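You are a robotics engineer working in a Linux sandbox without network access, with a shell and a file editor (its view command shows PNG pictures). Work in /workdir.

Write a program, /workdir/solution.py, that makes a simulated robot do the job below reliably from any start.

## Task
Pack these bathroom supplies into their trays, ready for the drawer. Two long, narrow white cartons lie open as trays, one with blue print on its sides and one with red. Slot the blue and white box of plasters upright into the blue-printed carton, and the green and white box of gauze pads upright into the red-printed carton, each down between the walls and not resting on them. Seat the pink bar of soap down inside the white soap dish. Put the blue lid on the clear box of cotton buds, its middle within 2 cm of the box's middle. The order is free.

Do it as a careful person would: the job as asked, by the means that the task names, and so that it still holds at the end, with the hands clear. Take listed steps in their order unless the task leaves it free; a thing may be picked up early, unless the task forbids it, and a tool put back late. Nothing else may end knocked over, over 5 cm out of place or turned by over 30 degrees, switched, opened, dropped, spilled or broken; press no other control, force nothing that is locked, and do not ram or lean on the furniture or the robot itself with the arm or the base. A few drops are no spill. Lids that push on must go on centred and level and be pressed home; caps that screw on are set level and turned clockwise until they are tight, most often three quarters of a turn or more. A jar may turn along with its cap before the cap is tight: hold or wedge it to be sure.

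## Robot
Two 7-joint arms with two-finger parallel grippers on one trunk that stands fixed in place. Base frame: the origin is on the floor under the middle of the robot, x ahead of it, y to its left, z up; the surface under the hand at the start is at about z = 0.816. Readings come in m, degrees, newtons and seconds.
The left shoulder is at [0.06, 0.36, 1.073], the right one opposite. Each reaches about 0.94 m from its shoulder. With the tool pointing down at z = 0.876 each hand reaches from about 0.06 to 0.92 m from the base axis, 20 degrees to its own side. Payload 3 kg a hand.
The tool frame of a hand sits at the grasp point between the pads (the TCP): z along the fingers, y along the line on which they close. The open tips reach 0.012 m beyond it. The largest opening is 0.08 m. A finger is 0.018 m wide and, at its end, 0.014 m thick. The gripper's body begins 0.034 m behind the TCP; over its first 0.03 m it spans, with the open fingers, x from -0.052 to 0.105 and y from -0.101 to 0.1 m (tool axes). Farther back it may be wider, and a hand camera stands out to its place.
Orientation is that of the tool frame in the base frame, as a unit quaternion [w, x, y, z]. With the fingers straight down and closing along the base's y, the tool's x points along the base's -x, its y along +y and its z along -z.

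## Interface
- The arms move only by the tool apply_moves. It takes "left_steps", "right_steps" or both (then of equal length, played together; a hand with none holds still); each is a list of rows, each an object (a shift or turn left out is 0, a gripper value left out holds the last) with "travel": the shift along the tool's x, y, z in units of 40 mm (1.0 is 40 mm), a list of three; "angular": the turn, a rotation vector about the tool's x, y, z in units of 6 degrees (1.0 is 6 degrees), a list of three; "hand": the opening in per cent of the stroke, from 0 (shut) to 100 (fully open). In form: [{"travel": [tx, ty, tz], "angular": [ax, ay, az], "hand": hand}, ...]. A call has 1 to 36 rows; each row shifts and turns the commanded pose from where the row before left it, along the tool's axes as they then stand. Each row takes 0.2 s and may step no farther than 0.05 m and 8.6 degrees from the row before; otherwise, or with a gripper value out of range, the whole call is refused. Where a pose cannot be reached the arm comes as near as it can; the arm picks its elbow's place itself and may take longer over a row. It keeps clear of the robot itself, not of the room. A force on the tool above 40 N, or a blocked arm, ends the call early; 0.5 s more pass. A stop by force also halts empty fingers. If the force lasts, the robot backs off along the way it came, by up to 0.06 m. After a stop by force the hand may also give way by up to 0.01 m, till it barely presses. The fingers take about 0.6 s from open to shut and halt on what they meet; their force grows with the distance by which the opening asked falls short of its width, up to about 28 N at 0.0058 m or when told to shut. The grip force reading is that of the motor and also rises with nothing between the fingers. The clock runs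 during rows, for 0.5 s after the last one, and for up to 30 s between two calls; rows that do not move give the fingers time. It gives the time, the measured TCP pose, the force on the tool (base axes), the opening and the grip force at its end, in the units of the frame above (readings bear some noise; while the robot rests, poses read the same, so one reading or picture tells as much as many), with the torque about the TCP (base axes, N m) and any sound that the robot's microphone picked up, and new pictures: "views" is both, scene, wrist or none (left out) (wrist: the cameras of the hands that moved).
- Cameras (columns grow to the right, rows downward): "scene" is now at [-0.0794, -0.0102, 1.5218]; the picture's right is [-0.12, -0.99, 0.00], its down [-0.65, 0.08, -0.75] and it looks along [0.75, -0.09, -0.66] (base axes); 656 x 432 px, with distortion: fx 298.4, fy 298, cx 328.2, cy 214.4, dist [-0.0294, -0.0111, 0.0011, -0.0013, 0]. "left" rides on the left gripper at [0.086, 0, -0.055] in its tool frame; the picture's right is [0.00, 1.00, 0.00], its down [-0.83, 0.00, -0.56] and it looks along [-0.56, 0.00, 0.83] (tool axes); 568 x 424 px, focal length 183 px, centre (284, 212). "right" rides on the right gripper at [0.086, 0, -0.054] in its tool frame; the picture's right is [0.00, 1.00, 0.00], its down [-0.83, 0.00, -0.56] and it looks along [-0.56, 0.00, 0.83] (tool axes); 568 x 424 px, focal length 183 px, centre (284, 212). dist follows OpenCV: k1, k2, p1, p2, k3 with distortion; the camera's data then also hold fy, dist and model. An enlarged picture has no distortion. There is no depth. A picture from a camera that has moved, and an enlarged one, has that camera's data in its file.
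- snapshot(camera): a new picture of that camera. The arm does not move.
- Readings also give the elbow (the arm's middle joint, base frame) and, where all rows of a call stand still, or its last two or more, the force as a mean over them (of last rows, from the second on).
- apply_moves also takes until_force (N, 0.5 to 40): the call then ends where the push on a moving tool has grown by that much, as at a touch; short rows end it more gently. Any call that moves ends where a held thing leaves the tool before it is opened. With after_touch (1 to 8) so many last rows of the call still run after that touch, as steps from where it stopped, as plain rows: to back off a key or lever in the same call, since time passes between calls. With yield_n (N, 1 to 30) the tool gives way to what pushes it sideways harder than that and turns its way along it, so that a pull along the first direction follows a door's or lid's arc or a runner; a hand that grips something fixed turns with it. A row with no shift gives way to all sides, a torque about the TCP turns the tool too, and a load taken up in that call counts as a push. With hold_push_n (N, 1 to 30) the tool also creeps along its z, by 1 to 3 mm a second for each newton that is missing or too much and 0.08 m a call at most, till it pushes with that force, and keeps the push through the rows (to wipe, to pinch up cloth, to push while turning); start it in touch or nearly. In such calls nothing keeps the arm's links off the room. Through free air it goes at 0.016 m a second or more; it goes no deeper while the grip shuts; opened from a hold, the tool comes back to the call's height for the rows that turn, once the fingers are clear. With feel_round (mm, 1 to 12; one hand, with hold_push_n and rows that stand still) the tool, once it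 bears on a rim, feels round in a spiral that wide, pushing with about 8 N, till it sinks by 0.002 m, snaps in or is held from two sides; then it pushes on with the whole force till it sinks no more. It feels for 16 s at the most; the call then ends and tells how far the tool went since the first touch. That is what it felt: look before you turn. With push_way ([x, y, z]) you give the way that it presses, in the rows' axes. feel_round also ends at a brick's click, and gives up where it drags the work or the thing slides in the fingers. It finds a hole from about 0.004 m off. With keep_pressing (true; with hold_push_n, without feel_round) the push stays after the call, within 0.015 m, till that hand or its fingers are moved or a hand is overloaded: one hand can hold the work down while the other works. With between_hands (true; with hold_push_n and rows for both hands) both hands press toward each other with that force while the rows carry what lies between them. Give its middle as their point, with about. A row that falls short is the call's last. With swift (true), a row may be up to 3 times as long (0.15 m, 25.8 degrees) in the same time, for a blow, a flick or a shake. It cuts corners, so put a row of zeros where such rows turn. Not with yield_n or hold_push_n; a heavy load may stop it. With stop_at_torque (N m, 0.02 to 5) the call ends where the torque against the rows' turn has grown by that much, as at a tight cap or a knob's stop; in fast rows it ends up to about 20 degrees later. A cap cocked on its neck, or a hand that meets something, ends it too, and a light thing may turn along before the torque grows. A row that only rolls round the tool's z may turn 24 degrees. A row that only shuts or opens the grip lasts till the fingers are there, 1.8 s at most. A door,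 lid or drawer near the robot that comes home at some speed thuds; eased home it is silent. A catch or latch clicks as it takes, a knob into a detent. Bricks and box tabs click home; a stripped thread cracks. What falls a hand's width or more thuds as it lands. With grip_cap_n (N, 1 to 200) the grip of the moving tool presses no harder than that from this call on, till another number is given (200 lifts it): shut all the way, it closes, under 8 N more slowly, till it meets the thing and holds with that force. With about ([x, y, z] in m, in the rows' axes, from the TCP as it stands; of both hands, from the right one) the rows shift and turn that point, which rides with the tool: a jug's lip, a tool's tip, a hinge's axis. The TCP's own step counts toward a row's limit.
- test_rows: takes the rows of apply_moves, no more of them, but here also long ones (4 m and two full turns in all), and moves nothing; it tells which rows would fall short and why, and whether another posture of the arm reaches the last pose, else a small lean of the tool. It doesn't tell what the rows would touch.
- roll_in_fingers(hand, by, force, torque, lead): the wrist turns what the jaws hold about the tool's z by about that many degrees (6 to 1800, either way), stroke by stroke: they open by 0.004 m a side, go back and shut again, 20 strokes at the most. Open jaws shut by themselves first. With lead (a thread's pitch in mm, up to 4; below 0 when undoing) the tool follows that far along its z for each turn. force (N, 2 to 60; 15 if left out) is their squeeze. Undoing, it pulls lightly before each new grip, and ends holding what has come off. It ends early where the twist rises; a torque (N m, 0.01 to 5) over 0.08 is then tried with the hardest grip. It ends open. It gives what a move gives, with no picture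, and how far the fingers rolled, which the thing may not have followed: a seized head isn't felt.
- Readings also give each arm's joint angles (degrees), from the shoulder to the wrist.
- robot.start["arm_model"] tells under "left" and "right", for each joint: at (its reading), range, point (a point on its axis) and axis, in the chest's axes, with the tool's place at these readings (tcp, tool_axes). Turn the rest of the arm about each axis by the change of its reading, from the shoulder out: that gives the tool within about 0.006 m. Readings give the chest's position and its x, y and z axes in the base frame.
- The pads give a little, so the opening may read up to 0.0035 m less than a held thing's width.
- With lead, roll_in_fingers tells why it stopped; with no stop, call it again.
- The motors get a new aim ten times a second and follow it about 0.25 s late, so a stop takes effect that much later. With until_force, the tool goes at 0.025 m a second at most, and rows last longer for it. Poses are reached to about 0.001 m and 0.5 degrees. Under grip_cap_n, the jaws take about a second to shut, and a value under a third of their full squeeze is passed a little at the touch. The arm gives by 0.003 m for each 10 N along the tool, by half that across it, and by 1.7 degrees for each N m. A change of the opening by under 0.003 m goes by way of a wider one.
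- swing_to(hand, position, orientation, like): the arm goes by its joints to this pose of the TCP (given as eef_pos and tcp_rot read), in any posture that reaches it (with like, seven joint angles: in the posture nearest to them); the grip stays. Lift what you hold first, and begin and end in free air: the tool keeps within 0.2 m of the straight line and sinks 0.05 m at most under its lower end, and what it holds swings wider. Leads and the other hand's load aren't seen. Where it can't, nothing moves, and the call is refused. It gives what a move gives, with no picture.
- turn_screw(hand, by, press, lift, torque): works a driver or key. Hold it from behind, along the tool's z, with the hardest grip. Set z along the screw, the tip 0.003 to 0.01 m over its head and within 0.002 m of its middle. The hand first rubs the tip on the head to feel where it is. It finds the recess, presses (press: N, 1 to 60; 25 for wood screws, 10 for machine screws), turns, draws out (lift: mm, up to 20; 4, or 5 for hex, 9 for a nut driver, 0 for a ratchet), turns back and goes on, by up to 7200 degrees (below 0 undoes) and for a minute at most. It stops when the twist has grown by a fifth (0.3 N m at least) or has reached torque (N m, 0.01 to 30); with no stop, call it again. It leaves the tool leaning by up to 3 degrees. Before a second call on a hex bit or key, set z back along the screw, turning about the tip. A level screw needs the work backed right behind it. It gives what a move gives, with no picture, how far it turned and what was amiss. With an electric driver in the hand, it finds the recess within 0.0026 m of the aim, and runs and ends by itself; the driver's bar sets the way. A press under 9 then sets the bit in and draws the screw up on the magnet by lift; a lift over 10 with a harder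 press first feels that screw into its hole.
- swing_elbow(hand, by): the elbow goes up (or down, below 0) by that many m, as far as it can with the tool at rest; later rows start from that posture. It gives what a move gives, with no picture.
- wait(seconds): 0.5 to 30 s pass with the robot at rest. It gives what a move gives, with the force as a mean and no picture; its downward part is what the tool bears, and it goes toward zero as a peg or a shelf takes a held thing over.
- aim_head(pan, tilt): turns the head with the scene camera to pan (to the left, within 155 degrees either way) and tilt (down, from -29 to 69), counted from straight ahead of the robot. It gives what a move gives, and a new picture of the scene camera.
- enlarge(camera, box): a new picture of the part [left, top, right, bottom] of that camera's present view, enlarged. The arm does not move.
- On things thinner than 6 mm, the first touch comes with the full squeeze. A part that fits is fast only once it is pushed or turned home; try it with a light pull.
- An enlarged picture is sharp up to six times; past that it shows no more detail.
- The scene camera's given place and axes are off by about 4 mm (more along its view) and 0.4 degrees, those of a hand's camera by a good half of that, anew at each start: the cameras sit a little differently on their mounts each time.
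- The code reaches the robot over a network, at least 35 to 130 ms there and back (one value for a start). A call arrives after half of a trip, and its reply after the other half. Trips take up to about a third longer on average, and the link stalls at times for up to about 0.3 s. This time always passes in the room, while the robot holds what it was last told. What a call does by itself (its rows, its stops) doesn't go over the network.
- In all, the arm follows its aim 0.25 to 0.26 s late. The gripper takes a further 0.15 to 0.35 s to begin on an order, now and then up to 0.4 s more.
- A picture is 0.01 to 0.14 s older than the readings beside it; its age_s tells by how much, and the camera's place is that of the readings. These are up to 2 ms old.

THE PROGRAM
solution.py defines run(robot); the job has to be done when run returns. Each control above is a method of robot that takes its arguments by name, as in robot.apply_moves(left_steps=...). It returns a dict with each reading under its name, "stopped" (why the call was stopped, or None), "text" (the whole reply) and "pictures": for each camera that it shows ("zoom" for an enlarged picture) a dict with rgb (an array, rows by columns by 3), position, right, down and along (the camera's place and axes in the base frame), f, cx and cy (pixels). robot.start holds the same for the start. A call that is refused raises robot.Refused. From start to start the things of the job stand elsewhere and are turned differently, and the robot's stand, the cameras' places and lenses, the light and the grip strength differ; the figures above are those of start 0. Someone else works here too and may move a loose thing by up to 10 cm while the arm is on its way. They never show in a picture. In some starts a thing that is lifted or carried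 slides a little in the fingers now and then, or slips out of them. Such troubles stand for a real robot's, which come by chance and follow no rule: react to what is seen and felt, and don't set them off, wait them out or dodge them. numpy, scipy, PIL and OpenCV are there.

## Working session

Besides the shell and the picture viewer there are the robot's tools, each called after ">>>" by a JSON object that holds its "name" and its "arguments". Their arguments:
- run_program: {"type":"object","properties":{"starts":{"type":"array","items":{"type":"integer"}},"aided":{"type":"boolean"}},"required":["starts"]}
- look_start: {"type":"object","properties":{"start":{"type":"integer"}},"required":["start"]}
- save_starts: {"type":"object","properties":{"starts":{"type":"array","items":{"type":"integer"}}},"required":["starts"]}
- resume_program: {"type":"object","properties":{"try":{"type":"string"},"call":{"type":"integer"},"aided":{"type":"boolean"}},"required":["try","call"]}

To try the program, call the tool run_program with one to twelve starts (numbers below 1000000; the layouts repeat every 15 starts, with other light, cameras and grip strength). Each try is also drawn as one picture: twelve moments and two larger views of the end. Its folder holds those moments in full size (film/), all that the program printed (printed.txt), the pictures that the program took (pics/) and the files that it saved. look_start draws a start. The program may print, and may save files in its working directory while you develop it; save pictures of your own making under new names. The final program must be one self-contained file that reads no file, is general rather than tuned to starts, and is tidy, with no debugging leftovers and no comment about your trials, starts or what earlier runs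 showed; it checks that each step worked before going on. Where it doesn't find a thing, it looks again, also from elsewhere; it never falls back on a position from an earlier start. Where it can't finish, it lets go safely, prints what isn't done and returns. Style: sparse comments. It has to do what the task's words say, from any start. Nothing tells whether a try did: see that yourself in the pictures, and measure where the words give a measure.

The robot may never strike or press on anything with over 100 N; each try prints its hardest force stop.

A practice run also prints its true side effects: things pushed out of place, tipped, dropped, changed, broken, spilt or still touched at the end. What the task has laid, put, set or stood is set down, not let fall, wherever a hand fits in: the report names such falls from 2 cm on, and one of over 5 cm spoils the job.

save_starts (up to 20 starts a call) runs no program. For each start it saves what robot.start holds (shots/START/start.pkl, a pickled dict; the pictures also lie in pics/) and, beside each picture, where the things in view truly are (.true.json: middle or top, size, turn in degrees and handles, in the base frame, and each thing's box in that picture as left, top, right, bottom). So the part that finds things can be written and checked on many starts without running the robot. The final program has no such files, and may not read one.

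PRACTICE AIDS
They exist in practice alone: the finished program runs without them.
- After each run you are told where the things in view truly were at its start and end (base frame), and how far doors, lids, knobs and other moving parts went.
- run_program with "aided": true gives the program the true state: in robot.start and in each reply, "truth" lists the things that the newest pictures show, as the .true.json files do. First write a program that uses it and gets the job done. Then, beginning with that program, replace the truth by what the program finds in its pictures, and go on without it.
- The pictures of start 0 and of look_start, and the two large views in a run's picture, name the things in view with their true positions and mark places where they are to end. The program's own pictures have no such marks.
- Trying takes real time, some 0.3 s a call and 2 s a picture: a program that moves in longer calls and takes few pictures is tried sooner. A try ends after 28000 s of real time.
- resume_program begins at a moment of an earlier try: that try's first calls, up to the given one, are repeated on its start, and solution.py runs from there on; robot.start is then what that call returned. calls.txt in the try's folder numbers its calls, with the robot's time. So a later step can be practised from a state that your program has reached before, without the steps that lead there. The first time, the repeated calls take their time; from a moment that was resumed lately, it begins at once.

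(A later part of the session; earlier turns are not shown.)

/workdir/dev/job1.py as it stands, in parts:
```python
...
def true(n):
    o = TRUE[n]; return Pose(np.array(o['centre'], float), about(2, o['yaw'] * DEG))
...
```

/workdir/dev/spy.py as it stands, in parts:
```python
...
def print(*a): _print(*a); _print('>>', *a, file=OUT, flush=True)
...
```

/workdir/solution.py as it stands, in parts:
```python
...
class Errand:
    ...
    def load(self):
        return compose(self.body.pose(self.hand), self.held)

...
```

View /workdir/runs/041_start14068/film.png

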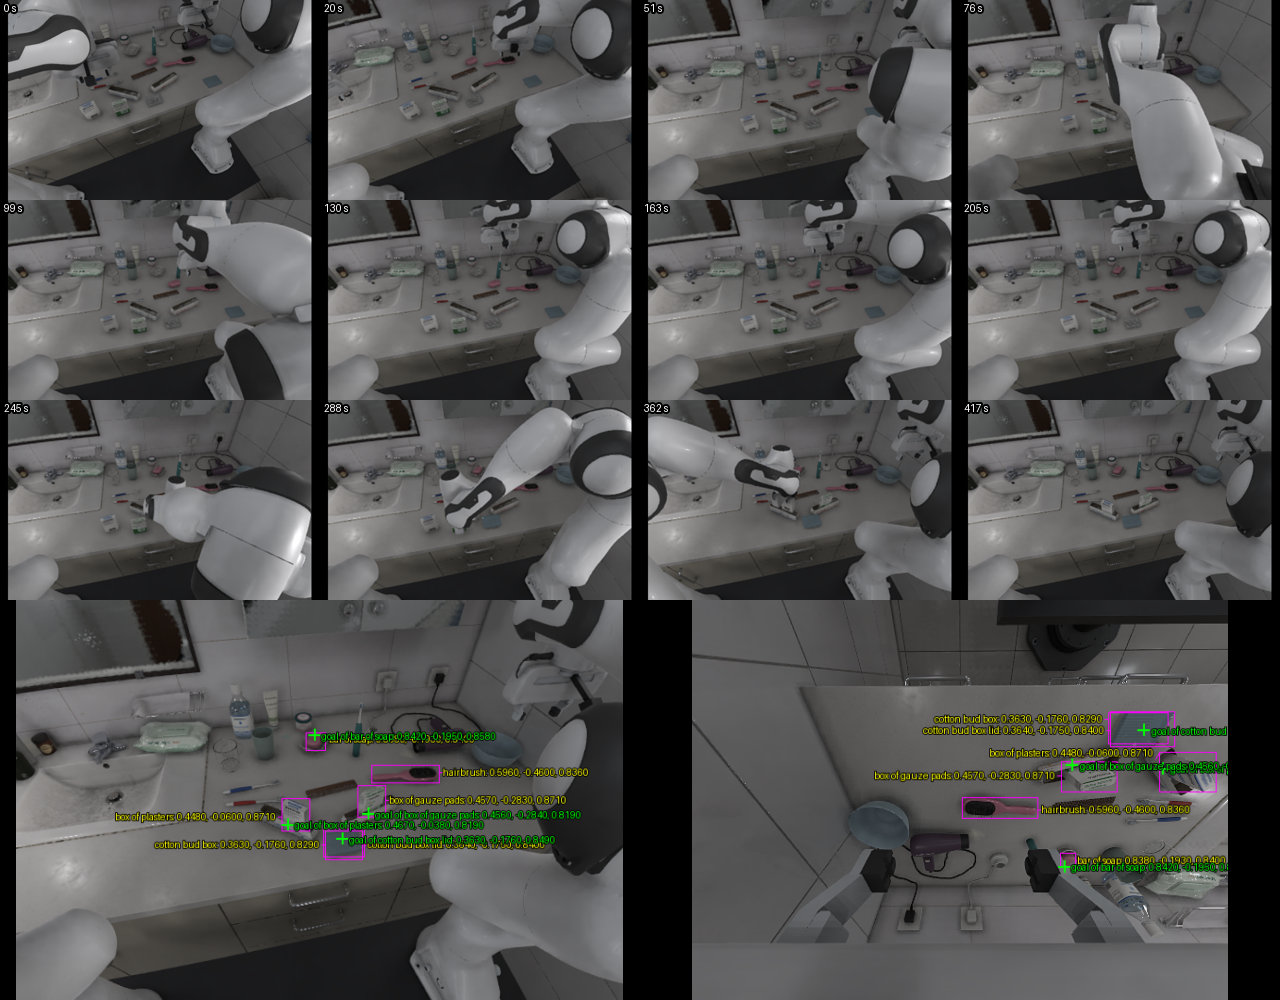

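```bash
cd /workdir && ls runs/041_start14068 runs/041_start14068/film && ls runs/041_start14068/pics | tail -8; grep -n "slide\|shift\|along the carton\|CARTON" solution.py | head -40; for d in runs/040_* runs/041_*; do echo "$d: $(tr '\n' '|' < $d/printed.txt)"; done; ls shots | head -30; python3 - <<'E'
import json,glob
for f in sorted(glob.glob('/workdir/shots/13/**/*scene*.true.json',recursive=True))[:1]:
    d=json.load(open(f))
    for t in (d if isinstance(d,list) else d.get('things',d)):
        s=str(t)
        if 'plasters' in s or 'toothpaste box' in s: print(s)
E
```

```text
runs/041_start14068:
calls.txt
film
film.png
pics
printed.txt
solution.py

runs/041_start14068/film:
00_0s.png
01_20s.png
02_51s.png
03_76s.png
04_99s.png
05_130s.png
06_163s.png
07_205s.png
08_245s.png
09_288s.png
10_362s.png
11_417s.png
257_zoom.json
257_zoom.png
259_zoom.json
259_zoom.png
261_zoom.json
261_zoom.png
263_zoom.json
263_zoom.png
22:CARTONS = ("blue carton", "red carton")
294:        tops = np.maximum(tops, cv2.fillConvexPoly(tops * 0, outline, points[:, 2].max() - table, shift=4))
371:# shift and skew at the grasp; the bounds of the thing's tilt and slide in its seat; how far it may be moved
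372:# before it is lifted high; the bound of the grasp's rise; and the grasp's own pitch and shift.
373:Style = namedtuple("Style", "opening height hover low drop squeeze pitch roll shift skew tilt slide creep rise "
379:    **dict.fromkeys(BOXES, Style(0.056, 0.0315, 0.065, 0.045, 0.053, 15, 20 * DEG, slide=0.03, creep=0.1)),
381:# A box that can't be stood up where it lies is first shifted into the open as it is, by any hold.
382:SHIFTING = dict(pitch=50 * DEG, shift=0.035, slide=0, creep=0, lean=0, offset=0)
401:        self.style = s = STYLE[name]._replace(**SHIFTING if means == "shift" else {})
402:        if name in TOPPLED or means == "shift":
406:        self.pick_bounds = np.array([1, s.pitch, s.roll, s.shift, s.skew, 1.1, 0.1, 0.1, s.rise])
407:        self.carry_bounds = np.array([2.49, s.slide, s.tilt, s.tilt / 2, 1, 0.12, 0.12, 1, 0.5, 0.3, 0.3,
421:        flip, pitch, roll, shift, skew = genes.T[:5]
424:        p = thing.p + np.c_[shift + s.offset, s.height + genes[:, 8]] @ thing.R.T[::2]
430:        turns, slide, roll, pitch = genes.T[:4]
436:        # Let go at a tilt, the soap slides off the lower finger, so it is aimed short.
437:        p = self.goal.p + np.multiply.outer(slide, self.goal.R[:, 0]) - 0.025 * roll[:, None] * R[..., 1] * [1, 1, 0]
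441:    def overhead(self, way, shift):
446:        high[:, :2] = self.arm.shoulder[:2] + reach * np.clip(far, 0.36, 0.56) / far + shift
502:        slide, roll, pitch = genes.T[1:4]
503:        run.toll += ((slide / 0.04) ** 2 + (roll ** 2 + 2 * pitch ** 2) / (12 * DEG) ** 2
533:            shift = genes[:, :2] @ np.eye(2, 6)
535:            run.follow(press, press + shift, self.at_thing, finger_balls(0))
536:            rooms = [self.at_thing.clearance(lying + t * shift[:, None, :4]) for t in (0, 0.25, 0.5, 0.75, 1)]
539:                         + 300 * np.maximum(min(front, top[0]) - top[0] - shift[:, 0], 0)
540:                         + 30 * np.abs(np.linalg.norm(shift, axis=1) - 0.05))
766:CARTON_MARKS = [Mark(*rim(0.174, 0.0315, 0.004, 0.019, 80), 0.004, 0.004, -3 * LIGHT)]
768:    "lid": [], "soap": [], "blue carton": CARTON_MARKS, "red carton": CARTON_MARKS,
912:    """Fits a thing to pictures, within the given shifts and turns of a first guess."""
977:def level_freedom(shift, yaw):
978:    return shift, shift, 0, 0, 0, yaw * DEG
1158:SURE = {**dict.fromkeys(PRINT, 0.66), **dict.fromkeys(ON_EDGE, 0.6), **dict.fromkeys(CARTONS, 0.52),
1243:    def overlook(self, point, shift=(0, 0)):
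1247:        reach = point[:2] + [0.015 + shift[0], shift[1] * arm.side] - arm.shoulder[:2]
1269:                     and (name not in CARTONS or carton_name(fit.pose, view) == name)]
1311:    def close_look(self, name, guess, shift):
1312:        return self.masked(self.look(self.overlook(guess.p, shift), outline(name, guess, 0.04)), name)
1314:    def inspect(self, name, guess, shift):
1317:        views = [self.close_look(name, guess, shift)]
1320:            views.append(self.close_look(name, guess, shift + [0, 0.11]))
runs/040_start1005: soap -> dish: done|lid -> bud box: done|gauze -> red carton: done|plasters -> blue carton: done|
runs/040_start10059: The soap: it is not where it was.|soap -> dish: done|lid -> bud box: done|gauze -> red carton: done|plasters -> blue carton: done|
runs/040_start11065: soap -> dish: done|lid -> bud box: done|gauze -> red carton: done|plasters -> blue carton: done|
runs/040_start12072: soap -> dish: done|lid -> bud box: done|gauze -> red carton: done|plasters -> blue carton: done|
runs/040_start2011: soap -> dish: done|lid -> bud box: done|gauze -> red carton: done|plasters -> blue carton: done|
runs/040_start3017: The soap: it is not where it was.|soap -> dish: done|lid -> bud box: done|gauze -> red carton: done|plasters -> blue carton: done|
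runs/040_start4023: soap -> dish: done|lid -> bud box: done|gauze -> red carton: done|plasters -> blue carton: done|
runs/040_start5029: soap -> dish: done|lid -> bud box: done|gauze -> red carton: done|plasters -> blue carton: done|
runs/040_start6035: The lid: it is not where it was.|soap -> dish: done|lid -> bud box: done|gauze -> red carton: done|plasters -> blue carton: done|
runs/040_start7041: soap -> dish: done|lid -> bud box: done|gauze -> red carton: done|plasters -> blue carton: done|
runs/040_start8047: soap -> dish: done|lid -> bud box: done|gauze -> red carton: done|plasters -> blue carton: done|
runs/040_start9053: soap -> dish: done|lid -> bud box: done|gauze -> red carton: done|plasters -> blue carton: done|
runs/041_start13061: soap -> dish: done|lid -> bud box: done|gauze -> red carton: done|plasters -> blue carton: done|
runs/041_start14068: soap -> dish: done|lid -> bud box: done|gauze -> red carton: done|plasters -> blue carton: done|
runs/041_start15014: soap -> dish: done|lid -> bud box: done|gauze -> red carton: done|plasters -> blue carton: done|
0
1
10
11
12
13
14
2
3
4
5
6
7
8
9
{'name': 'box of plasters', 'centre': [0.392, 0.146, 0.868], 'size': [0.072, 0.026, 0.105], 'yaw': 100.0, 'tilt': 0, 'foot_top_z': [0.816, 0.921], 'box': [151, 308, 198, 352]}
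{'name': 'toothpaste box', 'top': [0.467, -0.038, 0.819], 'size': [0.175, 0.032], 'yaw': 50.0}
{'name': 'toothpaste box', 'top': [0.456, -0.284, 0.819], 'size': [0.175, 0.032], 'yaw': 107.0}
{'name': 'toothpaste box', 'centre': [0.456, -0.284, 0.835], 'size': [0.185, 0.042, 0.038], 'yaw': 107.0, 'tilt': 0, 'foot_top_z': [0.816, 0.854], 'box': [304, 242, 357, 287]}
```

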